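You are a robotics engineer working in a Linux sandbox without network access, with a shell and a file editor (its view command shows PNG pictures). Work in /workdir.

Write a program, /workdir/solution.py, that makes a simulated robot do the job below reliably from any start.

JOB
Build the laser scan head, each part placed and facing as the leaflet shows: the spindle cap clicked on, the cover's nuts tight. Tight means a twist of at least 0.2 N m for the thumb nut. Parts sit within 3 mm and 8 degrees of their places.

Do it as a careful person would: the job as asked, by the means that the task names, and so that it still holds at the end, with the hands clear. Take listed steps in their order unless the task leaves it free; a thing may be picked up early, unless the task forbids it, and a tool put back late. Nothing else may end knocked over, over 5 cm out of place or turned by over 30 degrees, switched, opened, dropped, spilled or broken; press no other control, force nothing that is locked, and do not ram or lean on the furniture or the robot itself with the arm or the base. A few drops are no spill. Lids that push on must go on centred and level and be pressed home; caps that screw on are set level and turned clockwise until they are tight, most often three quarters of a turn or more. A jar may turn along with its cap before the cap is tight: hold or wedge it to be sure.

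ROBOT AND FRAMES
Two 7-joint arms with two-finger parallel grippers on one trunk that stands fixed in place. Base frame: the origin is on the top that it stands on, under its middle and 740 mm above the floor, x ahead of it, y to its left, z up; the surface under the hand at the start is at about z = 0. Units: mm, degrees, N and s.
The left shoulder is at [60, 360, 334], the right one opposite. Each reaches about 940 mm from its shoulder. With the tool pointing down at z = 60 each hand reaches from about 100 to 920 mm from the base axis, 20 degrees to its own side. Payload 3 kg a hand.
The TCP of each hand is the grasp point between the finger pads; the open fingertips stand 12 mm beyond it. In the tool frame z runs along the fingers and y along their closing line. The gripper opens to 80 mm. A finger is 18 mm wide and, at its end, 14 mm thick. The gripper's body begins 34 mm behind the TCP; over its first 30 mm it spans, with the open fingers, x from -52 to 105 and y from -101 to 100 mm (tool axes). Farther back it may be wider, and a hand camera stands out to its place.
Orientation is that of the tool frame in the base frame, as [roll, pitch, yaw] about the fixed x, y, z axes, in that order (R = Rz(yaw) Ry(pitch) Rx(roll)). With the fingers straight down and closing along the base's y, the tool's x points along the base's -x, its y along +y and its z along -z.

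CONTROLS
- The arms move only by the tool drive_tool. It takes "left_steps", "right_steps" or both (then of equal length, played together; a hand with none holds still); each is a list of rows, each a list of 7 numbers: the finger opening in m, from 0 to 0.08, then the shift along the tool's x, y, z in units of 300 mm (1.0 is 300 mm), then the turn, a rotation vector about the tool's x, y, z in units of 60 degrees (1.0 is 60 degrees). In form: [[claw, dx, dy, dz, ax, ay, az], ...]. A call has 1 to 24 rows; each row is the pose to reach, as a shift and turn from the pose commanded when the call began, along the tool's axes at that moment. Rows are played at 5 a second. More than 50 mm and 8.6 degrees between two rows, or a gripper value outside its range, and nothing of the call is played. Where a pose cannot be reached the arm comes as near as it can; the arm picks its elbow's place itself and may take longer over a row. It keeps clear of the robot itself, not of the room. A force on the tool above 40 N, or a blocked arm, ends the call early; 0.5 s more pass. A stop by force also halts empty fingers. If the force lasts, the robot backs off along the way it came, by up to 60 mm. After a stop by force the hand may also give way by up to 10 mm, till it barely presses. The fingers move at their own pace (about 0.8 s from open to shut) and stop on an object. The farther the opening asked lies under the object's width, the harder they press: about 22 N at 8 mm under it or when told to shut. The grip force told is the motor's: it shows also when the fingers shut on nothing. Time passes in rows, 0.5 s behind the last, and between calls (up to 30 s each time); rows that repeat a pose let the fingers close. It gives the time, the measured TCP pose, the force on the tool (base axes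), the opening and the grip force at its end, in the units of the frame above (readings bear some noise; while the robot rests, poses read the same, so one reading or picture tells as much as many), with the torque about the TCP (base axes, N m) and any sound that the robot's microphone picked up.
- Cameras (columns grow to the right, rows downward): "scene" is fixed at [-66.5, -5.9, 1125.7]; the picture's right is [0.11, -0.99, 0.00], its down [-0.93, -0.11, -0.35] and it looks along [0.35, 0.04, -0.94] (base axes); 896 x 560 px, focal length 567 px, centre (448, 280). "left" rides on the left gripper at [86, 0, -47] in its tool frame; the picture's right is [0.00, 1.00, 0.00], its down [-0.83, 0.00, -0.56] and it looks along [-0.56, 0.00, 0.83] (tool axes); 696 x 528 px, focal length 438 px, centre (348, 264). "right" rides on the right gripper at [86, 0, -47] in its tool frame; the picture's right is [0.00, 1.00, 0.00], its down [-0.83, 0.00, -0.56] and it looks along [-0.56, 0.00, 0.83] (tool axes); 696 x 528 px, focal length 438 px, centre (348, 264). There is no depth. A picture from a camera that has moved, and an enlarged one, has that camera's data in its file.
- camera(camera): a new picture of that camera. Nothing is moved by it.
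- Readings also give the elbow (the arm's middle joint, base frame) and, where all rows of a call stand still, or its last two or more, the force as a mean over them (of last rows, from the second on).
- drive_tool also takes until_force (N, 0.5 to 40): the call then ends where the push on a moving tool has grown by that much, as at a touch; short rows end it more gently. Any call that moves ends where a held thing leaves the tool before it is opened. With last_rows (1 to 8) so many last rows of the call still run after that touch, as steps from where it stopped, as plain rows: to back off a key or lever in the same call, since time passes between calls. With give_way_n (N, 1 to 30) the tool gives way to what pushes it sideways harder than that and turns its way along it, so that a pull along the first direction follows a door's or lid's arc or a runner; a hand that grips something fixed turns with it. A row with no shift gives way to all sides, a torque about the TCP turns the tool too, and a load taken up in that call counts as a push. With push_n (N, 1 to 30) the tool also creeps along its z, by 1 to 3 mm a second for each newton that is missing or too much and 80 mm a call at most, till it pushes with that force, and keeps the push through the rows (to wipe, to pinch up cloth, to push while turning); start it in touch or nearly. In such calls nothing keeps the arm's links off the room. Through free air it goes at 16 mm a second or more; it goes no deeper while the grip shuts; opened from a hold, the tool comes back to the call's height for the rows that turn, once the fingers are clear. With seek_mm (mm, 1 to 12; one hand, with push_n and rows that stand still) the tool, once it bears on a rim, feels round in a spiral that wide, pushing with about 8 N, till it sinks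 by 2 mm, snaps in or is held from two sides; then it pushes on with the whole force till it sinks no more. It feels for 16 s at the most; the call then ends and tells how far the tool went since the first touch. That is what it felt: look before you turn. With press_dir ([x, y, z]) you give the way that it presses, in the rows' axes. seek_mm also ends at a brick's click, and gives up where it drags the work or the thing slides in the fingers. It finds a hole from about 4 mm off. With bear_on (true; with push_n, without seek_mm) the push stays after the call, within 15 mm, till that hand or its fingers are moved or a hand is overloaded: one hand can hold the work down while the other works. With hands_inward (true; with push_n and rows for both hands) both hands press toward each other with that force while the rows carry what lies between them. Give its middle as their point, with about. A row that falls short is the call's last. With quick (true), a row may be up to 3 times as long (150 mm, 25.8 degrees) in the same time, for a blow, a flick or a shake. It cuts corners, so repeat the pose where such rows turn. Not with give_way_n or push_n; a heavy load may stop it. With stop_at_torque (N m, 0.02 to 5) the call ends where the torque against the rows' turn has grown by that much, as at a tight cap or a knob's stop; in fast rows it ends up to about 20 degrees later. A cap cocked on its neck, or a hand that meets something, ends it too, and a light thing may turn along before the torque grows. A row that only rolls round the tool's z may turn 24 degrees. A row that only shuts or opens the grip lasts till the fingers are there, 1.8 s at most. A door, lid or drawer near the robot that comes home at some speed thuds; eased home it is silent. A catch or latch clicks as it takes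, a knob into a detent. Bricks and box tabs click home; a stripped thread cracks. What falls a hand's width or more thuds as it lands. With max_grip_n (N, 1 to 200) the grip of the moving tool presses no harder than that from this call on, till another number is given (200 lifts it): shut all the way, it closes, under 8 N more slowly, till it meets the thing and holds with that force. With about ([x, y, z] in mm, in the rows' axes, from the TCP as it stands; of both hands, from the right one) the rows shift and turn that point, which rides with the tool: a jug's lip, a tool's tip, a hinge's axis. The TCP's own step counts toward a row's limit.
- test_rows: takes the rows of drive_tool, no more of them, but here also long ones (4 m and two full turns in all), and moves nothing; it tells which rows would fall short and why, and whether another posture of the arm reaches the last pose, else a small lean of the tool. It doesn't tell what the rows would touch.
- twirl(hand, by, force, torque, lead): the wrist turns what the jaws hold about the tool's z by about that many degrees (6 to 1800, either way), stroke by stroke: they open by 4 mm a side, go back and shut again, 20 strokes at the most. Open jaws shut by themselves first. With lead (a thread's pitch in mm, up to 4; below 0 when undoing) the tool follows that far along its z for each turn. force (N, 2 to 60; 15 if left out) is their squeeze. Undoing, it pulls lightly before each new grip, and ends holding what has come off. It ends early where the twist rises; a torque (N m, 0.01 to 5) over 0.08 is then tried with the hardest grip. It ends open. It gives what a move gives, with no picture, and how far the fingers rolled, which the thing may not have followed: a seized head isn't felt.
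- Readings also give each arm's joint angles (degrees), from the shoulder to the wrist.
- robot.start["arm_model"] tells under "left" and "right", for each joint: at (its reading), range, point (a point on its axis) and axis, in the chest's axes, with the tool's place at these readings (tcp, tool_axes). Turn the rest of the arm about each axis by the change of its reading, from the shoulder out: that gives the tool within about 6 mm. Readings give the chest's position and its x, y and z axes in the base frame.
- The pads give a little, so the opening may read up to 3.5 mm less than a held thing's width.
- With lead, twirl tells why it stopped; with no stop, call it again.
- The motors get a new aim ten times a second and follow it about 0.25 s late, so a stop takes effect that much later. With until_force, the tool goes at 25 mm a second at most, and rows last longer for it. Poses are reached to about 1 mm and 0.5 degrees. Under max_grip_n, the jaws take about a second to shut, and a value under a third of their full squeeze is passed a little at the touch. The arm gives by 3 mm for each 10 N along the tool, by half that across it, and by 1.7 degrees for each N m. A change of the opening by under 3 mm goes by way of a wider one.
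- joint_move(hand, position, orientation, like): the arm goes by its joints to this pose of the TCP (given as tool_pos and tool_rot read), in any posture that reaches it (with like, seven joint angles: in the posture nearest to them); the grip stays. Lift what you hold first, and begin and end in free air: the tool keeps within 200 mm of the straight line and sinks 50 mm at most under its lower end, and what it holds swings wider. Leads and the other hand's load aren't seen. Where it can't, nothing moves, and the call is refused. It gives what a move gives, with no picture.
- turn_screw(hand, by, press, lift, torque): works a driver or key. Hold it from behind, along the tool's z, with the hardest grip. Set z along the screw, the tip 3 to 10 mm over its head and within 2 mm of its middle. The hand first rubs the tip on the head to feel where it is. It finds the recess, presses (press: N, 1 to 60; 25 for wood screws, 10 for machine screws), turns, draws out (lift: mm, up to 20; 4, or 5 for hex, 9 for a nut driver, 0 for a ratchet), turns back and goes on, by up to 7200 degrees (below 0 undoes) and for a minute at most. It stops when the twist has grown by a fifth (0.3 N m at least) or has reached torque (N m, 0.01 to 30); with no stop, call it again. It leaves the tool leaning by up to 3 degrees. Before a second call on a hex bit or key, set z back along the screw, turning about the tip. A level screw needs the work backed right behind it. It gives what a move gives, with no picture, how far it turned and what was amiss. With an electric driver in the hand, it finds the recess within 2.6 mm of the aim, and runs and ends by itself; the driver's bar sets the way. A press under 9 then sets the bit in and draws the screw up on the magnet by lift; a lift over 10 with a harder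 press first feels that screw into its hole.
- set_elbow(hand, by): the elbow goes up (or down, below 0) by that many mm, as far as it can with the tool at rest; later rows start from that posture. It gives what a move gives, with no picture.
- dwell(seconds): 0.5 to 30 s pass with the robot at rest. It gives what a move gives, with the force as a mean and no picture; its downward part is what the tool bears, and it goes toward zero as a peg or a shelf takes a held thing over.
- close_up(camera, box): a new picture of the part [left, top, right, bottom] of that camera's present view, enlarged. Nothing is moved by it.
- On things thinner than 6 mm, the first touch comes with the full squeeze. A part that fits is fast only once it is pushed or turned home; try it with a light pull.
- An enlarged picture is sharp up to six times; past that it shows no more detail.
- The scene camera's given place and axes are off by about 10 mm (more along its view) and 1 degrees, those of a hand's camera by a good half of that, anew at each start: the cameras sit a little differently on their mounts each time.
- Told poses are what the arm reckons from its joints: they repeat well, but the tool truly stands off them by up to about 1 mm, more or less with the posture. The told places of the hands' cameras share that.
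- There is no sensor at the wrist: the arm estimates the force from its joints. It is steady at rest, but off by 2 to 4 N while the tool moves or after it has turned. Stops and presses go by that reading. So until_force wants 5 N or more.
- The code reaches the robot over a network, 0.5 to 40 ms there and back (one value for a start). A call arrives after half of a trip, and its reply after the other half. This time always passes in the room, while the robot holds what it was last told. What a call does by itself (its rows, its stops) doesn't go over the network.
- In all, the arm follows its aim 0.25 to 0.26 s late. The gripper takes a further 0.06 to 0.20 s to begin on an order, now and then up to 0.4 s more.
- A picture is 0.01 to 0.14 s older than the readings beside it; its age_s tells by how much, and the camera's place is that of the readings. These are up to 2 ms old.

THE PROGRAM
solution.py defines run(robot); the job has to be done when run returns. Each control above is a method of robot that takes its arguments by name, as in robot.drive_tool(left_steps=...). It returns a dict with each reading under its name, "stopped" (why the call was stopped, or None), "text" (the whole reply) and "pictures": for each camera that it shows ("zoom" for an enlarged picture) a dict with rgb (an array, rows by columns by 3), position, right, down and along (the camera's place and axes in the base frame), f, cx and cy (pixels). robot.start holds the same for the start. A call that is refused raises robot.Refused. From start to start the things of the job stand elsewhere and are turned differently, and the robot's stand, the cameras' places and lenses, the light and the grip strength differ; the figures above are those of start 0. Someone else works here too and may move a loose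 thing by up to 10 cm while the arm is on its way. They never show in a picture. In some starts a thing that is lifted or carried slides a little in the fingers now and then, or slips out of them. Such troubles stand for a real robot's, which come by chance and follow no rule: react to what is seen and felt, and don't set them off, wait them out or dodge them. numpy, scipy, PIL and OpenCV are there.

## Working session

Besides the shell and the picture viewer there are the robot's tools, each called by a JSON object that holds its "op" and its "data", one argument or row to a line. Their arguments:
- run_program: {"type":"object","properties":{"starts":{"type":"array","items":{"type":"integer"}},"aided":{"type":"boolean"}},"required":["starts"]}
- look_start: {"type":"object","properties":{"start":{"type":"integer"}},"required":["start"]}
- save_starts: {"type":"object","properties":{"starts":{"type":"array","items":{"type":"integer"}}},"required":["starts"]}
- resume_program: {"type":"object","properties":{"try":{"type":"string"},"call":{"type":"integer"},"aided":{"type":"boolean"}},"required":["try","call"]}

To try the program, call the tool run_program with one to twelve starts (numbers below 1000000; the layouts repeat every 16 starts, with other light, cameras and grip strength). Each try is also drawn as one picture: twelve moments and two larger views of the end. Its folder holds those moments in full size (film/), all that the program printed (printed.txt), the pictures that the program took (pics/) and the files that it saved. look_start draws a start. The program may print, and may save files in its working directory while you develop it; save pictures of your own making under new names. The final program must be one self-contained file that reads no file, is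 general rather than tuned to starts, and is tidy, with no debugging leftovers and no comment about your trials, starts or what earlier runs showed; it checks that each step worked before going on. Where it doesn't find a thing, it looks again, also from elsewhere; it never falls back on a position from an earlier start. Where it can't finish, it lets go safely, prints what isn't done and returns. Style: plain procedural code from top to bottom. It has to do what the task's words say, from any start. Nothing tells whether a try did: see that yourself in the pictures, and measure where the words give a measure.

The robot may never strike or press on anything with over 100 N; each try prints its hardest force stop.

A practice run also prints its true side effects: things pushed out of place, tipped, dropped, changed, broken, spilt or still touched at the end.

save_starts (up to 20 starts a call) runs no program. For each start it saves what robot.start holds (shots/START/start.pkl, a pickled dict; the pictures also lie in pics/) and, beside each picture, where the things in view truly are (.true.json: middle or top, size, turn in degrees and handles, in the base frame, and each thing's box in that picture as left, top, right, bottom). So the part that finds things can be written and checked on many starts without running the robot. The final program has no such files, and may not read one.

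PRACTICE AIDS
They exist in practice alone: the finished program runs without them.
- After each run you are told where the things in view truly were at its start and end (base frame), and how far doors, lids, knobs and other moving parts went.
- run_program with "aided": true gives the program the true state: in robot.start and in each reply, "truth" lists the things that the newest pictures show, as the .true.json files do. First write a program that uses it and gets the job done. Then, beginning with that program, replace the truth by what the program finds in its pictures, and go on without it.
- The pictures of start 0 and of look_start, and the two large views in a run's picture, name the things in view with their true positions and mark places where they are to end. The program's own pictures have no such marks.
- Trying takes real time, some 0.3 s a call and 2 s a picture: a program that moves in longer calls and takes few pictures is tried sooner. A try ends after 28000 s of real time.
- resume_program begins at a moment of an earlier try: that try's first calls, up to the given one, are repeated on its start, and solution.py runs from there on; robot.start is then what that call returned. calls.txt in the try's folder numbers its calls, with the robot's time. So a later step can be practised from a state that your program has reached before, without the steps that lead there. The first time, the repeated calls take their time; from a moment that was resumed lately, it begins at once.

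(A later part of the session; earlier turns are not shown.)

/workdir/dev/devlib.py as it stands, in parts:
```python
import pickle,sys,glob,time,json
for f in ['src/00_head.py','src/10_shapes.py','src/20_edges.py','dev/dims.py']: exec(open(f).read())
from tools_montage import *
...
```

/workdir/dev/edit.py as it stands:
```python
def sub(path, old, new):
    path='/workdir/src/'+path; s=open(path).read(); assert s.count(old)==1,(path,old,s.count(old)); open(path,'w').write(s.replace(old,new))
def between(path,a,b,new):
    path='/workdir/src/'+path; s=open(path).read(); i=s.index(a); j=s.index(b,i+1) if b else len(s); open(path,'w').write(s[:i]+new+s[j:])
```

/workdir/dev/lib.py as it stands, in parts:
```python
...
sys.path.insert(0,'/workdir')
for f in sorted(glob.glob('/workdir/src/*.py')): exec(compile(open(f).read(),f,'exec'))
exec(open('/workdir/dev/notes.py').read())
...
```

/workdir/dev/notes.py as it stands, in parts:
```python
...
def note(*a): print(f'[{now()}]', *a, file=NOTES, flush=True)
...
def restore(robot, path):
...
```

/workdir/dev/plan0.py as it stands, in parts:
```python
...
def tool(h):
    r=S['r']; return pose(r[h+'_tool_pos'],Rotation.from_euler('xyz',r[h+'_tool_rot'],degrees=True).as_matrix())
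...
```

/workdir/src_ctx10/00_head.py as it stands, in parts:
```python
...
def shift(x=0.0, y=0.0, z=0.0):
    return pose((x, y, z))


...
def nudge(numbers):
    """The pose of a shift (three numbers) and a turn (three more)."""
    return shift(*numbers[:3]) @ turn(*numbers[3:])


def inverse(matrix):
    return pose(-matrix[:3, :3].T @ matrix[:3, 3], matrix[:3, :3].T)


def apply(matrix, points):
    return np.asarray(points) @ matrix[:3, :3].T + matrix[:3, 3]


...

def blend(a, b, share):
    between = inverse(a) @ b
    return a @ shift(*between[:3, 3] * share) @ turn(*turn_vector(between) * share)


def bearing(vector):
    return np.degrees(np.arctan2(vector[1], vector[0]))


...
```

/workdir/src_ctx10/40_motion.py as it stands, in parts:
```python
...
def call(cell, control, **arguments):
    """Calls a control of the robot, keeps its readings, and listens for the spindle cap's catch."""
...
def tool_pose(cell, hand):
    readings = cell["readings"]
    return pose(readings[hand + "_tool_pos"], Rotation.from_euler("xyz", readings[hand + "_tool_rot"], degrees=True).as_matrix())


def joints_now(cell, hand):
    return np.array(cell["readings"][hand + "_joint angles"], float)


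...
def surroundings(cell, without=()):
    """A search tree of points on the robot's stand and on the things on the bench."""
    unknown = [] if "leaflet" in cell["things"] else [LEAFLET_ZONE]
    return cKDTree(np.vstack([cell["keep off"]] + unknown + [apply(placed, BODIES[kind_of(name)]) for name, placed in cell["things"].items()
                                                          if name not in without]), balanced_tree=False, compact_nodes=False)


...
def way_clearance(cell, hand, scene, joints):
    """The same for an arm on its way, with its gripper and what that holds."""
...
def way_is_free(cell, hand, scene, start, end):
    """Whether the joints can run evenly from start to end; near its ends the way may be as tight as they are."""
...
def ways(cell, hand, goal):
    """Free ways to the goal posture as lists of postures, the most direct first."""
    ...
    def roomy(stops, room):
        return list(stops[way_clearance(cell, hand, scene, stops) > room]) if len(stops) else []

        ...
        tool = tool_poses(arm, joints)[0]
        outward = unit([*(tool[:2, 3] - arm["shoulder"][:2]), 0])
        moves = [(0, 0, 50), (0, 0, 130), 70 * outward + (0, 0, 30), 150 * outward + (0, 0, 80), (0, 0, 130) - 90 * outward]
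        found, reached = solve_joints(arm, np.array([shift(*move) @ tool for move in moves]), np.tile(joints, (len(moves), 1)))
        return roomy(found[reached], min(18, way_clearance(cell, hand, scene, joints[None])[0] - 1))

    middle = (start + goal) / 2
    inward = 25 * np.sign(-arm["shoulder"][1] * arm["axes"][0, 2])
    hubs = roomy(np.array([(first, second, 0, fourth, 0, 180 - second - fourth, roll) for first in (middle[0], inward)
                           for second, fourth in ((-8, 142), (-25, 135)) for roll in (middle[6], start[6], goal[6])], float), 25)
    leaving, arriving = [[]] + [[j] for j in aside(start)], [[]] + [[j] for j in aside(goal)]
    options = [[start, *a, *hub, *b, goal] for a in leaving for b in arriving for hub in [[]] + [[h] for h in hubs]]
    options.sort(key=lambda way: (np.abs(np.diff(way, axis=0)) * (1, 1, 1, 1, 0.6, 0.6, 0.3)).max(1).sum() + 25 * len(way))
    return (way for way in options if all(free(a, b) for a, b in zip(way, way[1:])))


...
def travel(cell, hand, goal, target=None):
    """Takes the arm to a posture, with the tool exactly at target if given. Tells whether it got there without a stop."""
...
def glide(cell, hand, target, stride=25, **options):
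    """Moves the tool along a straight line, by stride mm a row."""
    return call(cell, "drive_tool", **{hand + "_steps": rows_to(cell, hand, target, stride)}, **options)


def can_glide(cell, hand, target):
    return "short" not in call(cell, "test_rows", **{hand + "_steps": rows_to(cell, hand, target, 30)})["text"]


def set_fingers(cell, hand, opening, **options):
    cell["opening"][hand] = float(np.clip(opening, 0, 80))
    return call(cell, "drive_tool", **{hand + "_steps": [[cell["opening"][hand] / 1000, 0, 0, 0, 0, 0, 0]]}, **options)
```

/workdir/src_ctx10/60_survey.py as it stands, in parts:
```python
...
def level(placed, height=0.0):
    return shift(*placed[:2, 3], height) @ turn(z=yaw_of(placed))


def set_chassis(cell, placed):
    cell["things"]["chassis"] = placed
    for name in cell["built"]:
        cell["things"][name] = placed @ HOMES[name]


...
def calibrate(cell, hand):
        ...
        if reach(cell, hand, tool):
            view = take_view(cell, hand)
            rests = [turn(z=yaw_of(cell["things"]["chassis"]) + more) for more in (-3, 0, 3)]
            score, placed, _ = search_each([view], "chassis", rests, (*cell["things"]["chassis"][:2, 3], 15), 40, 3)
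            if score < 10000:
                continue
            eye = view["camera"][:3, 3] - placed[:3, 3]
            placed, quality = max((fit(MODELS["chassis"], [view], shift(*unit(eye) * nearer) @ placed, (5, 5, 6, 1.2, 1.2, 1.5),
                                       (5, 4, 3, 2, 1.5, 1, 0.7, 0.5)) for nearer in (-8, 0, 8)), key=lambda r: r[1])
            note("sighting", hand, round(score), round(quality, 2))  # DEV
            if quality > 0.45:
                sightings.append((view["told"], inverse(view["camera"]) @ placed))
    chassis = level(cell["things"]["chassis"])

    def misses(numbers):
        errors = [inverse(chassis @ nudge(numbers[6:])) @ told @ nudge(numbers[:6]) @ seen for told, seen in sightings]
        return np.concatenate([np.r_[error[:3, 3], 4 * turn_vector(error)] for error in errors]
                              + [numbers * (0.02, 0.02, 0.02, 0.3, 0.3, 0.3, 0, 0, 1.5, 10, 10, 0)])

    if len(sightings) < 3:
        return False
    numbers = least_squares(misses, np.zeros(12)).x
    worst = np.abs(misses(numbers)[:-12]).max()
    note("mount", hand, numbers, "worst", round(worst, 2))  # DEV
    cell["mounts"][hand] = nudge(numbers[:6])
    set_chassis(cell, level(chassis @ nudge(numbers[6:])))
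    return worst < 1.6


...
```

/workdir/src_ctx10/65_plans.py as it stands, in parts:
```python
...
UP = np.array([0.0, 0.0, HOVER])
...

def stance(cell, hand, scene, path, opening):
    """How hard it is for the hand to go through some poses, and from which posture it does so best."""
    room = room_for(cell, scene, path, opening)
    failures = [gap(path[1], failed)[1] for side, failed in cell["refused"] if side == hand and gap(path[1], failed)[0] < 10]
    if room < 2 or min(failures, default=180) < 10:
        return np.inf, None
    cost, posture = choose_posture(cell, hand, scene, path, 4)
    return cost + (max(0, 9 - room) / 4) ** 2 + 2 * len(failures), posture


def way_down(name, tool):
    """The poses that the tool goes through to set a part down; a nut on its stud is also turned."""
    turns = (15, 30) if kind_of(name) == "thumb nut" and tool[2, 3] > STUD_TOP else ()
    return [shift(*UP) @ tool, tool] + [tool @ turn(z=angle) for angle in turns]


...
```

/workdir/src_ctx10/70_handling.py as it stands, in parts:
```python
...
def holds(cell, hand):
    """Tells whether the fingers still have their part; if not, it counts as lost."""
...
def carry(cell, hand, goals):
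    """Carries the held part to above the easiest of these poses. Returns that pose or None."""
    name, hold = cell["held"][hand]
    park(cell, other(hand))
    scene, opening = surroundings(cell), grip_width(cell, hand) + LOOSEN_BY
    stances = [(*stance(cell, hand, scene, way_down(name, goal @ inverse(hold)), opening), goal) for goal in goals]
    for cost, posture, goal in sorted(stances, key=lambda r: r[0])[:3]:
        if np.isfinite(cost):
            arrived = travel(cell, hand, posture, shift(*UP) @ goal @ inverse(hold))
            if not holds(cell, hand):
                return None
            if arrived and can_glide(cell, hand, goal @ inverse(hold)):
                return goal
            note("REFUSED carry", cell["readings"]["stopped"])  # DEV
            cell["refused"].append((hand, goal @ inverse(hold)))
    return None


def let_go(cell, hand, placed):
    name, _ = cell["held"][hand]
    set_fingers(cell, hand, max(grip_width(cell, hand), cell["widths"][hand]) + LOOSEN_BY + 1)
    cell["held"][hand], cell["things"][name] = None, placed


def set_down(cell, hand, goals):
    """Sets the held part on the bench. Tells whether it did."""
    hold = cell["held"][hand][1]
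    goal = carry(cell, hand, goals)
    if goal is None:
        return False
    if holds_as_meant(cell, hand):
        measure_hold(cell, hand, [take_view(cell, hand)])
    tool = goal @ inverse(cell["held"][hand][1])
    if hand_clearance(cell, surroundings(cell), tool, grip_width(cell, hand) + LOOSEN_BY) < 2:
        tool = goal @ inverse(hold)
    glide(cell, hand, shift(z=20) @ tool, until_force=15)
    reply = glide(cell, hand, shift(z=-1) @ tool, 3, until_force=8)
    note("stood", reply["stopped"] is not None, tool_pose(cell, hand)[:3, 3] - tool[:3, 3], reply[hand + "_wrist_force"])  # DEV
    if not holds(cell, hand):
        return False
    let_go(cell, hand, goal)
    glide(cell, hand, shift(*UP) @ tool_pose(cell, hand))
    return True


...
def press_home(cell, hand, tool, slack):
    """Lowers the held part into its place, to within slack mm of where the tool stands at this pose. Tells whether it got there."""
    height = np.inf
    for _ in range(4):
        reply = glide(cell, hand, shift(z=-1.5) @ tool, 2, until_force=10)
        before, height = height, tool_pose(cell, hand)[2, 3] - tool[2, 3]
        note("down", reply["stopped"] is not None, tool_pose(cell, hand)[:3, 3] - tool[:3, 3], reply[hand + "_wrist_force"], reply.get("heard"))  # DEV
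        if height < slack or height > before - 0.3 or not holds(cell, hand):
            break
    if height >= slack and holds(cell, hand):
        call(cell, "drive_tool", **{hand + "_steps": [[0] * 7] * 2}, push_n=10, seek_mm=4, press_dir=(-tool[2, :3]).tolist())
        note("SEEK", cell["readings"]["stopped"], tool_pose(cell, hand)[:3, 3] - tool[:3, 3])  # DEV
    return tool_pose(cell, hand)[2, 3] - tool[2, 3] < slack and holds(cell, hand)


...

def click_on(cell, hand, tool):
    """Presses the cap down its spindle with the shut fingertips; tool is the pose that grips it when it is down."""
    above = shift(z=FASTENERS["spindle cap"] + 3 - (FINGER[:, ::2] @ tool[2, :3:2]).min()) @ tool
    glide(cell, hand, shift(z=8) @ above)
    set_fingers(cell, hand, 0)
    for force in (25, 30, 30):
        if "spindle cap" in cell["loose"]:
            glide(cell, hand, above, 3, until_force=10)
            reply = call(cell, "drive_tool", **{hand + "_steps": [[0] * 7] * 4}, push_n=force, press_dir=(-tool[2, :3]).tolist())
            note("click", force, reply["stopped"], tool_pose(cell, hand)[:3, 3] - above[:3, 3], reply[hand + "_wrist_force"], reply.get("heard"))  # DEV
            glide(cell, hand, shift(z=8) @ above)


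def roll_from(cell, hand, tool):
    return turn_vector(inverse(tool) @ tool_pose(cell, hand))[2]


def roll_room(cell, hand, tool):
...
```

```bash
cd /workdir && cat > /tmp/e1.py <<'E'
exec(open('/workdir/dev/edit.py').read())
between('70_handling.py','def click_on(','def roll_from(','''def click_on(cell, hand, tool):
    """Presses the cap home with the shut fingertips, turned as in this tool pose, till its catch is heard to hold."""
    tip = apply(tool, (-9.5 * np.sign(tool[2, 0].round(1)), 0, 12))
    above = shift(*apply(cell["things"]["spindle cap"], (0, 0, 20)) - tip) @ tool
    glide(cell, hand, shift(z=8) @ above)
    set_fingers(cell, hand, 0)
    for force in (25, 30, 30, 30):
        glide(cell, hand, above, 3, until_force=10)
        call(cell, "drive_tool", **{hand + "_steps": [[0] * 7] * 4}, push_n=force, press_dir=(-tool[2, :3]).tolist())
        note("click", force, cell["readings"]["stopped"], tool_pose(cell, hand)[:3, 3] - above[:3, 3], cell["readings"][hand + "_wrist_force"], cell["readings"].get("heard"))  # DEV
        caught = "spindle cap" not in cell["loose"]
        glide(cell, hand, shift(z=8) @ above)
        if caught and "spindle cap" not in cell["loose"]:
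            break


''')
sub('70_handling.py','''    reply = glide(cell, hand, shift(z=-1) @ tool, 3, until_force=8)
    note("stood", reply["stopped"] is not None, tool_pose(cell, hand)[:3, 3] - tool[:3, 3], reply[hand + "_wrist_force"])  # DEV
''','''    glide(cell, hand, shift(z=-1) @ tool, 3, until_force=8)
    note("stood", cell["readings"]["stopped"] is not None, tool_pose(cell, hand)[:3, 3] - tool[:3, 3], cell["readings"][hand + "_wrist_force"])  # DEV
''')
sub('70_handling.py','''        reply = glide(cell, hand, shift(z=-1.5) @ tool, 2, until_force=10)
''','''        glide(cell, hand, shift(z=-1.5) @ tool, 2, until_force=10)
''')
sub('70_handling.py','''note("down", reply["stopped"] is not None, tool_pose(cell, hand)[:3, 3] - tool[:3, 3], reply[hand + "_wrist_force"], reply.get("heard"))''',
 '''note("down", cell["readings"]["stopped"] is not None, tool_pose(cell, hand)[:3, 3] - tool[:3, 3], cell["readings"][hand + "_wrist_force"], cell["readings"].get("heard"))''')
between('70_handling.py','    stances = [(*stance(','def let_go(','''    stances = [(*stance(cell, hand, scene, way_down(name, goal @ inverse(hold)), opening, 0.7), goal) for goal in goals]
    stances = sorted((option for option in stances if np.isfinite(option[0])), key=lambda option: option[0])
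    if not stances: note("NO STANCE")  # DEV
    cell["refused"] += [(hand, goal @ inverse(hold)) for goal in goals if not stances]
    for _, posture, goal in stances[:3]:
        arrived = travel(cell, hand, posture, shift(*UP) @ goal @ inverse(hold))
        if not holds(cell, hand):
            return None
        if arrived and can_glide(cell, hand, goal @ inverse(hold)):
            return goal
        note("REFUSED carry", cell["readings"]["stopped"])  # DEV
        cell["refused"].append((hand, goal @ inverse(hold)))
    return None


''')
sub('65_plans.py','''def stance(cell, hand, scene, path, opening):
    """How hard it is for the hand to go through some poses, and from which posture it does so best."""''','''def stance(cell, hand, scene, path, opening, margin=2):
    """How hard it is for the hand to go through some poses with this margin, and from which posture it does so best."""''')
sub('65_plans.py','if room < 2 or min','if room < margin or min')
sub('60_survey.py','for nearer in (-8, 0, 8))','for nearer in (-16, -8, 0, 8, 16))')
sub('60_survey.py','''    cell["mounts"][hand] = nudge(numbers[:6])
    set_chassis(cell, level(chassis @ nudge(numbers[6:])))
    return worst < 1.6''','''    if worst < 1.6:
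        cell["mounts"][hand] = nudge(numbers[:6])
        set_chassis(cell, level(chassis @ nudge(numbers[6:])))
    return worst < 1.6''')
E
python /tmp/e1.py && cat > /tmp/d98b.py <<'E'
exec(open('/workdir/dev/lib.py').read())
cell=restore(None,'/workdir/runs/031_start98/ck_265.pkl')
hand='right'; goal=np.array([79.0, 15.0, 0.0, 138.0, 0.0, 27.0, 90.0]); start=joints_now(cell,hand); print(start)
t=time.time(); print(next(ways(cell,hand,goal),None),time.time()-t)
arm=cell['arms'][hand]; scene=surroundings(cell)
for first in (start[0],25,46,79):
  for second,fourth in ((-8,142),(-25,135)):
    for roll in (start[6],goal[6]):
      h=np.array([first,second,0,fourth,0,180-second-fourth,roll])
      print(h,round(way_clearance(cell,hand,scene,h[None])[0]),way_is_free(cell,hand,scene,start,h),way_is_free(cell,hand,scene,h,goal))
E
python /tmp/d98b.py
```

```text
[  13.3   57.    82.5  126.6  -70.8   74.6 -206.1]
None 0.19483160972595215
[  13.3   -8.     0.   142.     0.    46.  -206.1] 112 False True
[ 13.3  -8.    0.  142.    0.   46.   90. ] 103 False True
[  13.3  -25.     0.   135.     0.    70.  -206.1] 137 True True
[ 13.3 -25.    0.  135.    0.   70.   90. ] 137 False True
[  25.    -8.     0.   142.     0.    46.  -206.1] 141 False True
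[ 25.  -8.   0. 142.   0.  46.  90.] 137 False True
[  25.   -25.     0.   135.     0.    70.  -206.1] 129 False True
[ 25. -25.   0. 135.   0.  70.  90.] 129 False True
[  46.    -8.     0.   142.     0.    46.  -206.1] 141 False True
[ 46.  -8.   0. 142.   0.  46.  90.] 141 False True
[  46.   -25.     0.   135.     0.    70.  -206.1] 124 False True
[ 46. -25.   0. 135.   0.  70.  90.] 124 False True
[  79.    -8.     0.   142.     0.    46.  -206.1] 44 False True
[ 79.  -8.   0. 142.   0.  46.  90.] 59 False True
[  79.   -25.     0.   135.     0.    70.  -206.1] 108 False True
[ 79. -25.   0. 135.   0.  70.  90.] 108 False True
```

```bash
cd /workdir && cat > /tmp/e2.py <<'E'
exec(open('/workdir/dev/edit.py').read())
sub('40_motion.py','''    hubs = roomy(np.array([(first, second, 0, fourth, 0, 180 - second - fourth, roll) for first in (middle[0], inward)
''','''    hubs = roomy(np.array([(first, second, 0, fourth, 0, 180 - second - fourth, roll) for first in (middle[0], inward, start[0], goal[0])
''')
E
python /tmp/e2.py && python /tmp/d98b.py | head -3 && ./build.sh final && python -m pyflakes solution.py; python -m pylint --version 2>&1 | head -1; cat src/10_shapes.py src/20_edges.py src/50_search.py
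```

```text
[  13.3   57.    82.5  126.6  -70.8   74.6 -206.1]
[array([  13.3,   57. ,   82.5,  126.6,  -70.8,   74.6, -206.1]), array([ 13.3 , -25.  ,   0.  , 135.  ,   0.  ,  70.  , -58.05]), array([ 79.,  15.,   0., 138.,   0.,  27.,  90.])] 0.25211548805236816
[  13.3   -8.     0.   142.     0.    46.  -206.1] 112 False True
1976 solution.py
python3.13: No module named pylint
# ---------------------------------------------------------------- shapes

BLACK, WHITE, RED, BRASS, GREY, MIRROR, SMOOTH_BLACK = range(7)
BALL_POINTS = 1.08 * unit([(a, b, c) for a in (-1, 0, 1) for b in (-1, 0, 1) for c in (-1, 0, 1) if a or b or c])


def box(x, y, z):
    return np.array([(a, b, c) for a in x for b in y for c in z], float)


def bevelled_box(x, y, z, bevel):
    return np.vstack([box(*(np.add(span, (cut, -cut)) for span, cut in zip((x, y, z), cuts))) for cuts in bevel * (1 - np.eye(3))])


def ring(radius, count=24, start=0.0):
    angles = np.radians(start + np.arange(count) * 360 / count)
    return radius * np.c_[np.cos(angles), np.sin(angles)]


def prism(outline, levels, axis=2):
    """Corners of an outline that is drawn out along an axis; the outline lies in the two other axes."""
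    return np.vstack([np.insert(np.array(outline, float), axis, level, 1) for level in levels])


def build(solids, spacing=2.0):
    """A model of a thing from convex solids (corners, colour): planes, points on edges, points on faces."""
    planes, starts, edges, skin = [], [], [], []
    for corners, colour in solids:
        hull = ConvexHull(corners)
        starts.append(sum(map(len, planes)))
        planes.append(np.unique(hull.equations.round(5) + 0.0, axis=0))
        for face, (simplex, neighbours) in enumerate(zip(hull.simplices, hull.neighbors)):
            normal = hull.equations[face, :3]
            a, b, c = corners[simplex]
            count = np.linalg.norm(np.cross(b - a, c - a)) / 2 / (1.6 * spacing) ** 2
            for k in range(int(count + (face * 0.618) % 1)):
                u, v = (0.5 + (k + face) * 0.7549) % 1, (0.5 + (k + face) * 0.5698) % 1
                u, v = (1 - u, 1 - v) if u + v > 1 else (u, v)
                skin.append((*(a + u * (b - a) + v * (c - a)), *normal, colour))
            for k, other in enumerate(neighbours):
                beside = hull.equations[other, :3]
                a, b = corners[np.delete(simplex, k)]
                length = np.linalg.norm(b - a)
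                if other > face and normal @ beside < 0.9999 and length > 0.6:
                    count = max(1, round(length / spacing))
                    for share in (np.arange(count) + 0.5) / count:
                        edges.append((*(a + share * (b - a)), *(b - a) / length, *normal, *beside, length / count, colour))
    edges, skin = np.array(edges), np.array(skin)
    corners = np.vstack([c for c, _ in solids])
    return {"planes": np.vstack(planes), "starts": np.array(starts), "corners": corners, "solids": [c for c, _ in solids],
            "points": edges[:, :3], "tangents": edges[:, 3:6], "faces": edges[:, 6:12].reshape(-1, 2, 3),
            "lengths": edges[:, 12], "colours": edges[:, 13].astype(int),
            "skin": skin[:, :3], "skin normals": skin[:, 3:6], "skin colours": skin[:, 6].astype(int),
            "patch": (1.6 * spacing) ** 2, "middle": (corners.min(0) + corners.max(0)) / 2, "radius": np.linalg.norm(np.ptp(corners, axis=0)) / 2}


def distances(model, points):
    """About how far points, given in the model's frame, lie outside it."""
    return np.maximum.reduceat(points @ model["planes"][:, :3].T + model["planes"][:, 3], model["starts"], 1).min(1)


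def hidden(model, points, eye):
    """Which points the model hides from the eye; all in the model's frame."""
    rays = (eye - points).astype(np.float32)
    planes = model["planes"].astype(np.float32)
    outside = points.astype(np.float32) @ planes[:, :3].T + planes[:, 3] + 0.02
    rate = rays @ planes[:, :3].T
    with np.errstate(divide="ignore", invalid="ignore"):
        reach = -outside / rate
    enter = np.maximum.reduceat(np.where(rate < 0, reach, 0), model["starts"], 1)
    leave = np.minimum.reduceat(np.where(rate >= 0, reach, 1), model["starts"], 1)
    return (np.minimum(leave, 1) > np.maximum(enter, 0)).any(1)


def behind_balls(balls, points, eye):
    """Which points are hidden from the eye by balls (x, y, z, radius)."""
    rays = points - eye
    shares = np.clip((balls[:, :3] - eye) @ rays.T / (rays ** 2).sum(1), 0, 1)
    return (np.linalg.norm(eye + shares[..., None] * rays - balls[:, None, :3], axis=2) < balls[:, 3:]).any(0)


def shown_edges(model, eye):
    """Indices of the edge points that the eye sees: sharp edges, and blunt ones where they are the outline."""
    facing = np.einsum("nk,nfk->nf", unit(eye - model["points"]), model["faces"]) > 0.0
    sharp = ((model["faces"][:, 0] * model["faces"][:, 1]).sum(1) < 0.8) & (model["colours"] != SMOOTH_BLACK)
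    shown = np.flatnonzero((facing.sum(1) == 1) | (sharp & facing.all(1)))
    return shown[~hidden(model, model["points"][shown], eye)]

# ---------------------------------------------------------------- fitting models to the edges in pictures

def project(view, points):
    """Pixels of points that are given in the camera's frame."""
    return points[..., :2] / np.maximum(points[..., 2:], 1.0) * view["f"] + view["centre"]


def sample(image, pixels):
    flat = pixels.reshape(len(pixels), -1, 2).astype(np.float32)
    values = cv2.remap(image, flat, None, cv2.INTER_LINEAR, borderMode=cv2.BORDER_REPLICATE)
    return values.reshape(*pixels.shape[:-1], *image.shape[2:])


def edge_points(view, model, placed, screens=()):
    """The edge points of a model at this pose that show in the view, with their pixels and normals there.

    screens are (model, pose) of things that may hide it.
    """
    placed = inverse(view["camera"]) @ placed
    shown = shown_edges(model, inverse(placed)[:3, 3])
    points = apply(placed, model["points"][shown])
    pixels = project(view, points)
    height, width = view["image"].shape[:2]
    keep = (points[:, 2] > 20) & (pixels > 3).all(1) & (pixels < (width - 4, height - 4)).all(1)
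    keep[keep] = ~behind_balls(view["balls"], apply(view["camera"], points[keep]), view["camera"][:3, 3])
    for screen, where in [*view["screens"], *screens]:
        if keep.any():
            back = inverse(where) @ view["camera"]
            keep[keep] = ~hidden(screen, apply(back, points[keep]), back[:3, 3])
    along = project(view, points + 0.1 * model["tangents"][shown] @ placed[:3, :3].T) - pixels
    keep &= np.linalg.norm(along, axis=1) > 0.02 * view["f"] / points[:, 2]
    along = unit(along[keep])
    return shown[keep], pixels[keep], np.c_[-along[:, 1], along[:, 0]]


def edges_across(view, pixels, normals, reach):
    """Up to three edges that cross each normal: their offsets from the pixel and their strengths (0 to 1)."""
    offsets = np.arange(-int(reach) - 3, int(reach) + 3.1, 0.5)
    along = np.c_[normals[:, 1], -normals[:, 0]]
    line = pixels[:, None] + offsets[:, None] * normals[:, None]
    profile = sum(sample(view["image"], line + side * along[:, None]) for side in (-1.5, 0, 1.5)) / 3
    step = np.linalg.norm(profile[:, 4:] - profile[:, :-4], axis=2)
    level = np.linalg.norm(profile[:, 2:-2], axis=2)
    before, here, after = step[:, :-2], step[:, 1:-1], step[:, 2:]
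    contrast = np.where((here > before) & (here >= after), here / (view["noise"] + 0.04 * level[:, 1:-1]), 0)
    best = np.argsort(-contrast, 1)[:, :3]
    before, here, after, contrast = (np.take_along_axis(a, best, 1) for a in (before, here, after, contrast))
    fine = 0.25 * (after - before) / np.maximum(2 * here - before - after, 1e-3)
    return offsets[3:-3][best] + np.clip(fine, -0.25, 0.25), contrast ** 2 / (contrast ** 2 + 4) * (contrast > 0.8)


def fit(model, views, start, spread, reaches, screens=(), pivot=None):
    """Moves a model from the pose start till it lies on the edges in the views.

    spread tells how far it may be expected to shift along and turn about the axes of the pose pivot (by default,
    its own), reaches how far to search (mm) in each round. Returns the pose, and the share of its edges that were found.
    """
    pivot = start if pivot is None else pivot
    spread, numbers = np.array(spread, float), np.zeros(6)

    def place(values):
        return pivot @ nudge(values) @ inverse(pivot) @ start

    for reach in reaches:
        found = []
        for view in views:
            shown, pixels, normals = edge_points(view, model, place(numbers), screens)
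            if len(shown) > 3:
                points = [apply(inverse(view["camera"]) @ place(numbers + little), model["points"][shown]) for little in np.eye(6) / 100]
                width = np.clip(reach * view["f"] / np.median(points[0][:, 2]), 1.5, 40)
                slopes = ((project(view, np.array(points)) - pixels) * normals).sum(2).T * 100
                found.append((slopes, *edges_across(view, pixels, normals, width), np.full(len(shown), width)))
        if not found:
            return start, 0.0
        slopes, offsets, strengths, widths = (np.concatenate(column) for column in zip(*found))
        change = np.zeros(6)
        for share in (0.6, 0.45, 0.35, 0.3, 0.3):
            misses = offsets - (slopes @ change)[:, None]
            blur = np.maximum(share * widths, 0.6)
            belief = strengths * np.exp(-0.5 * (misses / blur[:, None]) ** 2)
            weights = belief / (belief.sum(1, keepdims=True) + 0.15) / blur[:, None] ** 2 / 4
            firmness = slopes.T @ (slopes * weights.sum(1)[:, None]) + np.diag(spread ** -2.0)
            change += np.linalg.solve(firmness, slopes.T @ (weights * misses).sum(1) - (numbers + change) / spread ** 2)
        numbers = numbers + change
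    near = np.abs(offsets - (slopes @ change)[:, None]) < np.maximum(1.0, 0.5 * widths[:, None])
    return place(numbers), float(np.minimum(1, 2 * (strengths * near).max(1)).sum() / (len(near) + 5))

# ---------------------------------------------------------------- searching the bench

# How a face of each colour counts where the picture is dark, red, light or plain; first for faces that look up.
COLOUR_VOTES = np.array([[(1, -1, -1, -0.8), (-0.8, 1.5, -1, -0.8), (-1, -1, 1, -0.4), (-0.4, -0.6, 0.2, 0), (0, -0.6, 0, 0), (-0.6, -1, 0.5, 0)],
                         [(1, -1, -1, -0.8), (-0.5, 1.5, -1, -0.8), (-0.6, -1, 0.4, 0), (-0.3, -0.6, 0.2, 0), (0.3, -0.6, 0, 0), (-0.5, -1, 0.3, 0)]],
                        np.float32)[:, [0, 2, 1, 3, 4, 5, 0]]


def soft_step(values):
    return 0.5 + 0.5 * np.tanh(values)


def bench_maps(view, centre, size, step):
    """What a view shows of a level square of size x size cells of step mm.

    The layers are: the two parts of the edges' doubled direction, dark, red, light, plain, and in sight.
    """
    back = inverse(view["camera"])
    first = apply(back, centre - (size * step / 2 + step / 4) * np.array([1, 1, 0]))
    to_picture = np.vstack([np.c_[view["f"] * np.eye(2), view["centre"]], (0, 0, 1)]) @ np.c_[back[:3, :2] * step / 2, first]

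    def flattened(image):
        fine = cv2.warpPerspective(image, to_picture, (2 * size, 2 * size), flags=cv2.INTER_LINEAR | cv2.WARP_INVERSE_MAP)
        return cv2.resize(fine.astype(np.float32), (size, size), interpolation=cv2.INTER_AREA)

    depth = first[2] + step * (np.arange(size) * back[2, 0] + np.arange(size)[:, None] * back[2, 1])
    seen = flattened(view["clear"]) * (depth > 20)
    seen = cv2.erode((seen > 0.99).astype(np.float32), np.ones((3, 3)))
    if seen.sum() < 0.02 * seen.size:
        return np.zeros((7, size, size), np.float32)
    patch = flattened(view["image"])
    smooth = cv2.GaussianBlur(np.log(patch + 30), (0, 0), 0.7)
    across, along = (cv2.Sobel(smooth, cv2.CV_32F, *order) / 8 for order in ((1, 0), (0, 1)))
    twice = np.array([(across ** 2 - along ** 2).sum(2), (2 * across * along).sum(2)])
    twice /= np.hypot(*twice) + 0.06 ** 2
    r, g, b = np.log((patch + 8) / (np.median(patch[seen > 0], 0) + 8)).transpose(2, 0, 1)
    red = soft_step((r + b - 0.9 * g - 0.35) / 0.15) * soft_step((r - g - 0.1) / 0.1)
    dark, light = soft_step((-g - 0.8) / 0.2) * (1 - red), soft_step((g - 0.3) / 0.12)
    return np.array([*twice, dark, red, light, np.maximum(1 - dark - red - light, 0), np.ones_like(seen)], np.float32) * seen


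def stencil(view, model, placed, centre, size, step):
    """How the layers of bench_maps count for a model at this pose."""
    eye = view["camera"][:3, 3]

    def flat(points):
        return (eye + (points - eye) * ((centre[2] - eye[2]) / (points[:, 2:] - eye[2])))[:, :2]

    own_eye = apply(inverse(placed), eye)
    shown = shown_edges(model, own_eye)
    points = apply(placed, model["points"][shown])
    edge = flat(points)
    along = flat(points + model["tangents"][shown] * model["lengths"][shown, None] @ placed[:3, :3].T) - edge
    length, angle = np.hypot(*along.T), 2 * np.arctan2(along[:, 0], -along[:, 1])
    edge_votes = np.zeros((len(edge), 7))
    edge_votes[:, [0, 1, 6]] = np.c_[np.cos(angle), np.sin(angle), np.full(len(edge), -0.3)] * length[:, None] * 5 * step
    facing = (unit(own_eye - model["skin"]) * model["skin normals"]).sum(1)
    shown = np.flatnonzero(facing > 0.1)
    shown = shown[~hidden(model, model["skin"][shown], own_eye)]
    sideways = (model["skin normals"][shown] @ placed[2, :3] < 0.8).astype(int)
    skin_votes = np.zeros((len(shown), 7))
    skin_votes[:, 2:6] = COLOUR_VOTES[sideways, model["skin colours"][shown]] * facing[shown, None] * model["patch"]
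    points = np.vstack([points, apply(placed, model["skin"][shown])])
    low = points[:, 2] < centre[2] + 45
    cells = np.rint((flat(points[low]) - centre[:2]) / step).astype(int) % size
    layers = np.zeros((size, size, 7), np.float32)
    np.add.at(layers, (cells[:, 1], cells[:, 0]), np.vstack([edge_votes, skin_votes])[low])
    return layers.transpose(2, 0, 1)


def search(views, options, centre, span, step):
    """Lays models on the bench within span mm of centre and tells how well they match the views.

    options are (model, poses about the origin). For each the best (score, pose) is returned.
    """
    centre = np.array(centre, float)
    size = fft.next_fast_len(int(2 * (span + 1.2 * max(model["radius"] for model, _ in options) + 10) / step), True)
    maps = [(view, bench_maps(view, centre, size, step)) for view in views]
    ticks = (np.arange(size) - size // 2) * step
    inside = np.hypot(ticks[:, None], ticks) <= span
    maps = [(view, layers) for view, layers in maps if layers[6][inside].any()]
    sight = sum((cv2.dilate(layers[6], np.ones((int(24 / step),) * 2)) for _, layers in maps), np.zeros((size, size)))
    inside &= sum(layers[6] for _, layers in maps) > 0
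    sight = np.maximum(sight, 1)
    spectra = [(view, fft.rfft2(layers)) for view, layers in maps]
    results = []
    for model, poses in options:
        best = (-np.inf, None)
        for rest in poses if spectra else ():
            placed = shift(*centre[:2]) @ rest
            total = sum((spectrum * fft.rfft2(stencil(view, model, placed, centre, size, step)).conj()).sum(0) for view, spectrum in spectra)
            scores = np.where(inside, fft.irfft2(total, (size, size)) / sight, -np.inf)
            row, column = np.unravel_index(scores.argmax(), scores.shape)
            if scores[row, column] > best[0]:
                best = (scores[row, column], shift(ticks[column], ticks[row]) @ placed)
        results.append(best)
    return results


def spots_of_interest(cell, views):
    """Places on the bench where the views agree that there is something."""
    centre, size, step = np.array([330.0, 40, 15]), 660, 2.0
    votes, sights = np.zeros((2, size, size))
    for view in views:
        across, along, *_, sight = bench_maps(view, centre, size, step)
        edges, across, along, sight = ndimage.gaussian_filter([np.hypot(across, along), across, along, sight], 13 / step, axes=(1, 2))
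        votes += np.sqrt(np.maximum(edges - np.hypot(across, along), 0) * sight)
        sights += sight
    busy = (votes / (sights + 0.1)) ** 2
    rows, columns = np.nonzero((busy == cv2.dilate(busy, np.ones((15, 15)))) & (busy > 0.05))
    spots = centre + step * np.c_[columns - size // 2, rows - size // 2, 0 * rows]
    on_bench = (spots[:, 0] > 20) & (spots[:, :2] < 680).all(1) & np.all([spots @ wall[:3] + wall[3] > 15 for wall in cell["walls"]], 0)
    return spots[on_bench][np.argsort(-busy[rows, columns][on_bench])]


def close_in(views, model, placed, step):
    """Repeats a search round the pose that it found, with finer turns."""
    for span, turns in ((16 * step, (-1, 0, 1)), (5 * step, (-0.5, 0, 0.5))):
        angle = np.degrees(3 * step / model["radius"])
        rests = [turn(z=share * angle) @ shift(*-placed[:2, 3]) @ placed for share in turns]
        (score, found), = search(views, [(model, rests)], (*placed[:2, 3], 15), span, step)
        placed = placed if found is None else found
    return score, placed


def right_wall(views):
    """Where the wall on the right meets the bench: the longest straight edge along x out there."""
    centre, size, step = np.array([400.0, -620, 0]), 240, 2.5
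    maps = sum(bench_maps(view, centre, size, step) for view in views)
    edge = -maps[0].sum(1) / (maps[6].sum(1) + 40)
    rows = centre[1] + step * (np.arange(size) - size // 2)
    best = np.argmax(np.where(rows < -470, ndimage.uniform_filter1d(edge, 3), -1))
    return rows[best], edge[best]
python3.13: No module named pyflakes
```

```bash
cd /workdir && cat > dev/lint.py <<'E'
import ast,sys,builtins,re
src=open('/workdir/solution.py').read(); tree=ast.parse(src)
loads=[n.id for n in ast.walk(tree) if isinstance(n,ast.Name) and isinstance(n.ctx,ast.Load)]
top=set()
for n in tree.body:
    names=[]
    if isinstance(n,ast.FunctionDef): names=[n.name]
    elif isinstance(n,ast.Assign): names=[x.id for t in n.targets for x in ast.walk(t) if isinstance(x,ast.Name)]
    elif isinstance(n,(ast.Import,ast.ImportFrom)): names=[(a.asname or a.name) for a in n.names]
    for x in names:
        if x in top and isinstance(n,ast.FunctionDef): print('twice',x)
        top.add(x)
        if x not in loads and x!='run': print('unused top',x)
for f in [n for n in tree.body if isinstance(n,ast.FunctionDef)]:
    L={n.id for n in ast.walk(f) if isinstance(n,ast.Name) and isinstance(n.ctx,ast.Load)}
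    S={n.id for n in ast.walk(f) if isinstance(n,ast.Name) and isinstance(n.ctx,ast.Store)}
    A={a.arg for n in ast.walk(f) if isinstance(n,(ast.FunctionDef,ast.Lambda)) for a in n.args.args+[x for x in (n.args.vararg,n.args.kwarg) if x]}
    D={n.name for n in ast.walk(f) if isinstance(n,(ast.FunctionDef,ast.ExceptHandler)) and n.name}
    for x in (S|A)-L-{'_'}: print('unused in',f.name,x)
    for x in L-S-A-D-top-set(dir(builtins)): print('UNDEFINED in',f.name,x)
    sh=(S|A)&top
    if sh: print('shadows',f.name,sorted(sh))
keys=set(re.findall(r'"([a-z ]+)":',src))
for k in keys:
    if src.count('"'+k+'"')<2: print('key once',k)
print('longest',sorted(map(len,src.split('\n')))[-10:], sum(len(l)>140 for l in src.split('\n')))
E
python dev/lint.py
```

```text
unused top blend
shadows prism ['level']
shadows build ['other']
shadows hidden ['reach']
shadows shown_edges ['facing']
shadows edge_points ['screens']
shadows edges_across ['level', 'reach']
shadows fit ['reach', 'screens']
shadows postures ['reach']
shadows ways ['move']
shadows rows_to ['move']
shadows stencil ['facing']
shadows close_in ['rests']
shadows search_each ['rests']
shadows calibrate ['rests']
shadows search_rests ['rests']
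shadows grips ['ways']
shadows turning_grips ['ways']
shadows plan_turning ['ways']
shadows plan_righting ['ways']
shadows plan_pushing ['push']
longest [146, 146, 146, 148, 148, 150, 151, 155, 160, 166] 23
```

```bash
cd /workdir && cat > /tmp/rn.py <<'E'
import ast,glob
REN={'reach':'go_to','ways':'free_ways','move':'move_part','push':'push_cover','rests':'rest_poses','facing':'turned_toward','level':'levelled','screens':'screens_of'}
for path in sorted(glob.glob('/workdir/src/*.py')):
    src=open(path).read(); tree=ast.parse(src); edits=[]
    for top in tree.body:
        local=set()
        if isinstance(top,ast.FunctionDef):
            local={n.id for n in ast.walk(top) if isinstance(n,ast.Name) and isinstance(n.ctx,ast.Store)}|{a.arg for n in ast.walk(top) if isinstance(n,(ast.FunctionDef,ast.Lambda)) for a in n.args.args}
            if top.name in REN: edits.append((top.lineno,4,top.name))
        for n in ast.walk(top):
            if isinstance(n,ast.Name) and n.id in REN and n.id not in local: edits.append((n.lineno,n.col_offset,n.id))
    lines=src.split('\n')
    for l,c,x in sorted(edits,reverse=True):
        s=lines[l-1]; assert s[c:c+len(x)]==x,(path,l,s); lines[l-1]=s[:c]+REN[x]+s[c+len(x):]
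    open(path,'w').write('\n'.join(lines))
exec(open('/workdir/dev/edit.py').read())
between('00_head.py','def blend(','def bearing(','')
sub('10_shapes.py','''            for k, other in enumerate(neighbours):
                beside = hull.equations[other, :3]''','''            for k, neighbour in enumerate(neighbours):
                beside = hull.equations[neighbour, :3]''')
sub('10_shapes.py','if other > face','if neighbour > face')
E
python /tmp/rn.py && ./build.sh final && python dev/lint.py && awk 'length>132{print FILENAME":"FNR": "length": "$0}' src/*.py | grep -v '# DEV$'
```

```text
1971 solution.py
longest [146, 146, 148, 148, 148, 150, 151, 155, 160, 169] 24
src/10_shapes.py:54: 146:             "patch": (1.6 * spacing) ** 2, "middle": (corners.min(0) + corners.max(0)) / 2, "radius": np.linalg.norm(np.ptp(corners, axis=0)) / 2}
src/15_things.py:34: 135:                      (np.vstack([prism(ring(4, 12) + SPINDLE, (HUB_TOP, 51)), prism(ring(1.5, 12) + SPINDLE, (SPINDLE_TOP,))]), WHITE)]
src/15_things.py:71: 139: BODIES["clear cover"] = np.vstack([BODIES["clear cover"], box(np.linspace(-140, 140, 41), np.linspace(-85, 85, 25), (0, COVER_THICKNESS))])
src/15_things.py:75: 146: HOMES = {kind: shift(*POCKETS[kind][:2], PLATE_TOP) for kind in ("laser module", "corner mirror", "collimator lens", "slit plate", "beam shaper")}
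src/15_things.py:92: 136:          "sloped mirror": [(0, (-3, 0, 28), 0, 50), (4, (0, 0, 14.5), 90, 22), (6, (0, 14, 14.5), 90, 22), (6, (0, -14, 14.5), 90, 22)],
src/15_things.py:94: 141:          "clear cover": [(0, (0, 0, 19), 0, 16), (3, (24, 0, 19), 0, 16), (3, (-24, 0, 19), 0, 16)], "thumb nut": [(0, (0, 0, 17), 0, 25.5)]}
src/15_things.py:98: 133:             "spindle cap": 16, "beam sensor": 1, "sloped mirror": 1, "scan lens": 2, "clear cover": 2, "thumb nut": 20, "chassis": 1}
src/20_edges.py:69: 137:                 points = [apply(inverse(view["camera"]) @ place(numbers + little), model["points"][shown]) for little in np.eye(6) / 100]
src/40_motion.py:5: 134:                box((-53, -28), (-18, 18), (-83, -44)), prism([(25, -100), (86, -83), (106, -69), (93, -48), (25, -85)], (-22, 22), 1)]
src/40_motion.py:52: 140:     return cKDTree(np.vstack([cell["keep off"]] + unknown + [apply(placed, BODIES[kind_of(name)]) for name, placed in cell["things"].items()
src/40_motion.py:76: 133:     own = np.linalg.norm(centres[:, :, None] - ball_centres(cell["arms"][hand], joints)[:, None, inner], axis=3) - BALL_RADIUS[inner]
src/40_motion.py:145: 137:     hubs = roomy(np.array([(first, second, 0, fourth, 0, 180 - second - fourth, roll) for first in (middle[0], inward, start[0], goal[0])
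src/40_motion.py:229: 133:     return [[cell["opening"][hand] / 1000, *(move[:3, 3] * k / count / 300).tolist(), *(turn_vector(move) * k / count / 60).tolist()]
src/45_views.py:24: 141:     view["balls"] = np.vstack([np.c_[ball_centres(arm, view["joints"][hand])[0], BALL_RADIUS][BALL_LINK < (5 if hand == view["hand"] else 7)]
src/45_views.py:26: 148:     view["screens"] = [(cell["stand"], np.eye(4))] + [(FINGER_MODEL, view["tool"] @ turn(z=side) @ shift(y=view["width"] / 2)) for side in (0, 180)]
src/50_search.py:5: 146: COLOUR_VOTES = np.array([[(1, -1, -1, -0.8), (-0.8, 1.5, -1, -0.8), (-1, -1, 1, -0.4), (-0.4, -0.6, 0.2, 0), (0, -0.6, 0, 0), (-0.6, -1, 0.5, 0)],
src/50_search.py:6: 150:                          [(1, -1, -1, -0.8), (-0.5, 1.5, -1, -0.8), (-0.6, -1, 0.4, 0), (-0.3, -0.6, 0.2, 0), (0.3, -0.6, 0, 0), (-0.5, -1, 0.3, 0)]],
src/50_search.py:92: 141:             total = sum((spectrum * fft.rfft2(stencil(view, model, placed, centre, size, step)).conj()).sum(0) for view, spectrum in spectra)
src/50_search.py:107: 134:         edges, across, along, sight = ndimage.gaussian_filter([np.hypot(across, along), across, along, sight], 13 / step, axes=(1, 2))
src/50_search.py:113: 136:     on_bench = (spots[:, 0] > 20) & (spots[:, :2] < 680).all(1) & np.all([spots @ wall[:3] + wall[3] > 15 for wall in cell["walls"]], 0)
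src/60_survey.py:54: 142:     score, placed, view = max(((*search([view], [(MODELS[kind], rests)], centre, span, step)[0], view) for view in views), key=lambda r: r[0])
src/60_survey.py:83: 135:             options = [looking_at(point, 360 * k / len(leans) + more, distance + farther, lean + farther / 5) for more in (0, 20, -20)]
src/60_survey.py:154: 136:                 things["clear cover"] = levelled(fit(model, views, close_in(views, model, placed, 1.5)[1], ON_BENCH, (3, 2, 1.5, 1))[0])
src/62_lost.py:15: 136:     options = [(model, [shift(z=spot[2] - 15) @ turn(z=first + more) @ rest for more in np.arange(0, 90, 250 * step / model["radius"])])
src/62_lost.py:27: 146:             placed, quality = fit(model, views, placed, spread, (4, 4, *CLOSING_IN), screens_of(cell, name), pose(apply(placed, model["middle"])))
src/62_lost.py:56: 169:     fits = [fit(MODELS["chassis"], views, start, (4, 4, 0.05, 0.05, 0.05, 2), (5, 4, *CLOSING_IN), screens_of(cell, "chassis")) for start in starts if start is not None]
src/62_lost.py:60: 139:     leads = [result for spot in spots_of_interest(cell, views)[:8] for result in search_rests(views, kind, spot, 36, 1.8, RESTS[kind])[:1]]
src/62_lost.py:68: 151:     return quality > 0.3 and inspect(cell, name, (*apply(placed, MODELS[kind]["middle"])[:2], max(floor, apply(placed, HULLS[kind])[:, 2].min()) + 15))
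src/65_plans.py:42: 160:     return [(cost, shift(*apply(placed, WEIGHTS[kind])) @ turn(z=bearing(line) - 90) @ turn(x=np.degrees(np.arcsin(line[2]))) @ downward((0, 0, 0), flip, lean))
src/65_plans.py:75: 139:                     ways.append((costs[k] + abs(second) / 20 + angle / 5, tool @ shift(*offsets[k]), widths[k], lying(kind, turned), rest))
src/65_plans.py:90: 138:     points = scene.data[scene.query_ball_point(corners.mean(0), np.linalg.norm(np.ptp(corners, axis=0)) / 2 + np.abs(offsets).max() + 20)]
src/65_plans.py:92: 136:     return all(outside(np.vstack([corners + a, corners + b])).min(initial=9) > margin for a, b in zip([np.zeros(3), *offsets], offsets))
src/65_plans.py:96: 133:     """How a load can be lifted away, as (cost, offsets): straight back, after a step from under what overhangs it, or grazing it."""
src/65_plans.py:100: 155:     return [(1, [step, step + back]) for step in steps if passes(scene, corners, [step, step + back])] + [(3, [back])] * passes(scene, corners, [back], -1)
src/65_plans.py:139: 142:             for snag, way in ways_out(scene, corners, back) if room_for(cell, scene, shifted(tool, [back, 0 * UP]), width + more) > 2 else ():
src/65_plans.py:142: 144:                     return {"cost": cost + snag + max(OPEN_BY) - more, "hand": hand, "name": name, "grip": inverse(cell["things"][name]) @ tool,
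src/65_plans.py:187: 146:     room = np.minimum(surroundings(cell, [name]).query(spots)[0], wall_distance(cell, spots + (0, 0, 500)) - 40) - MODELS[kind_of(name)]["radius"]
src/65_plans.py:188: 148:     worth = np.minimum(room, 90) - np.linalg.norm(spots - near, axis=1) / 20 - np.linalg.norm(spots - cell["things"]["chassis"][:3, 3], axis=1) / 12
src/65_plans.py:198: 137:     after = plan and plan_seating({**cell, "things": {**cell["things"], plan["name"]: plan["goal"]}}, plan["name"], limit - plan["cost"])
src/65_plans.py:237: 148:                 plan = choose_plan(cell, name, [(cost, tool, width, [goal @ turned_toward(turned, rest)]) for cost, tool, width, turned, _ in ways])
src/65_plans.py:247: 146:             for flip, lean in [(90, 0), (90, -15), (90, -30), (-90, 0), (-90, 15), (-90, 30)] * passes(scene, apply(placed, HULLS[name]), [push]):
src/65_plans.py:266: 133:             plan = (plan_pushing if name == "clear cover" else plan_moving)(cell, name, plan["cost"] - 3 if plan else np.inf) or plan
src/65_plans.py:273: 134:     apart = {thing: gap(things[thing], things[name])[0] for thing in HOMES if thing in things and thing not in (name, *cell["built"])}
src/65_plans.py:275: 145:     if plan is None and neighbours and plan_for({**cell, "things": {thing: things[thing] for thing in things if thing not in neighbours}}, name):
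src/70_handling.py:10: 133:     (score, found), = search([view], [(model, [turn(z=yaw) @ shift(*-expected[:2, 3]) @ expected for yaw in yaws])], middle, 20, 1.2)
src/70_handling.py:11: 141:     placed, quality = fit(model, [view], expected, (2.5, 2.5, 0.7, 0.05, 0.05, 4), CLOSING_IN, screens_of(cell, name), pose(expected[:3, 3]))
src/70_handling.py:13: 133:         moved, better = fit(model, [view], found, (4, 4, 0.7, 0.05, 0.05, 8), CLOSING_IN, screens_of(cell, name), pose(found[:3, 3]))
src/70_handling.py:117: 142:         slid, better = max((fit(model, views, tool @ nudge((x, 0, z, 0, angle, 0)) @ hold, (2, 0.5, 2, 0.4, 4, 0.8), CLOSING_IN, hiding, tool)
src/70_handling.py:281: 144:     return [next((angle for angle in np.linspace(end, 0, 6, endpoint=False) if can_glide(cell, hand, tool @ turn(z=angle))), 0) for end in ends]
src/70_handling.py:313: 135:         options = {"stride": 22} if rolled + forth - start < free else {"stride": 7, "stop_at_torque": 0.35 if rolled < 2600 else 0.28}
src/70_handling.py:358: 133:         placed, quality = fit(MODELS[kind_of(name)], views, things[name], (1.5, 1.5, 1, 1, 1, 2), CLOSING_IN, screens_of(cell, name))
```

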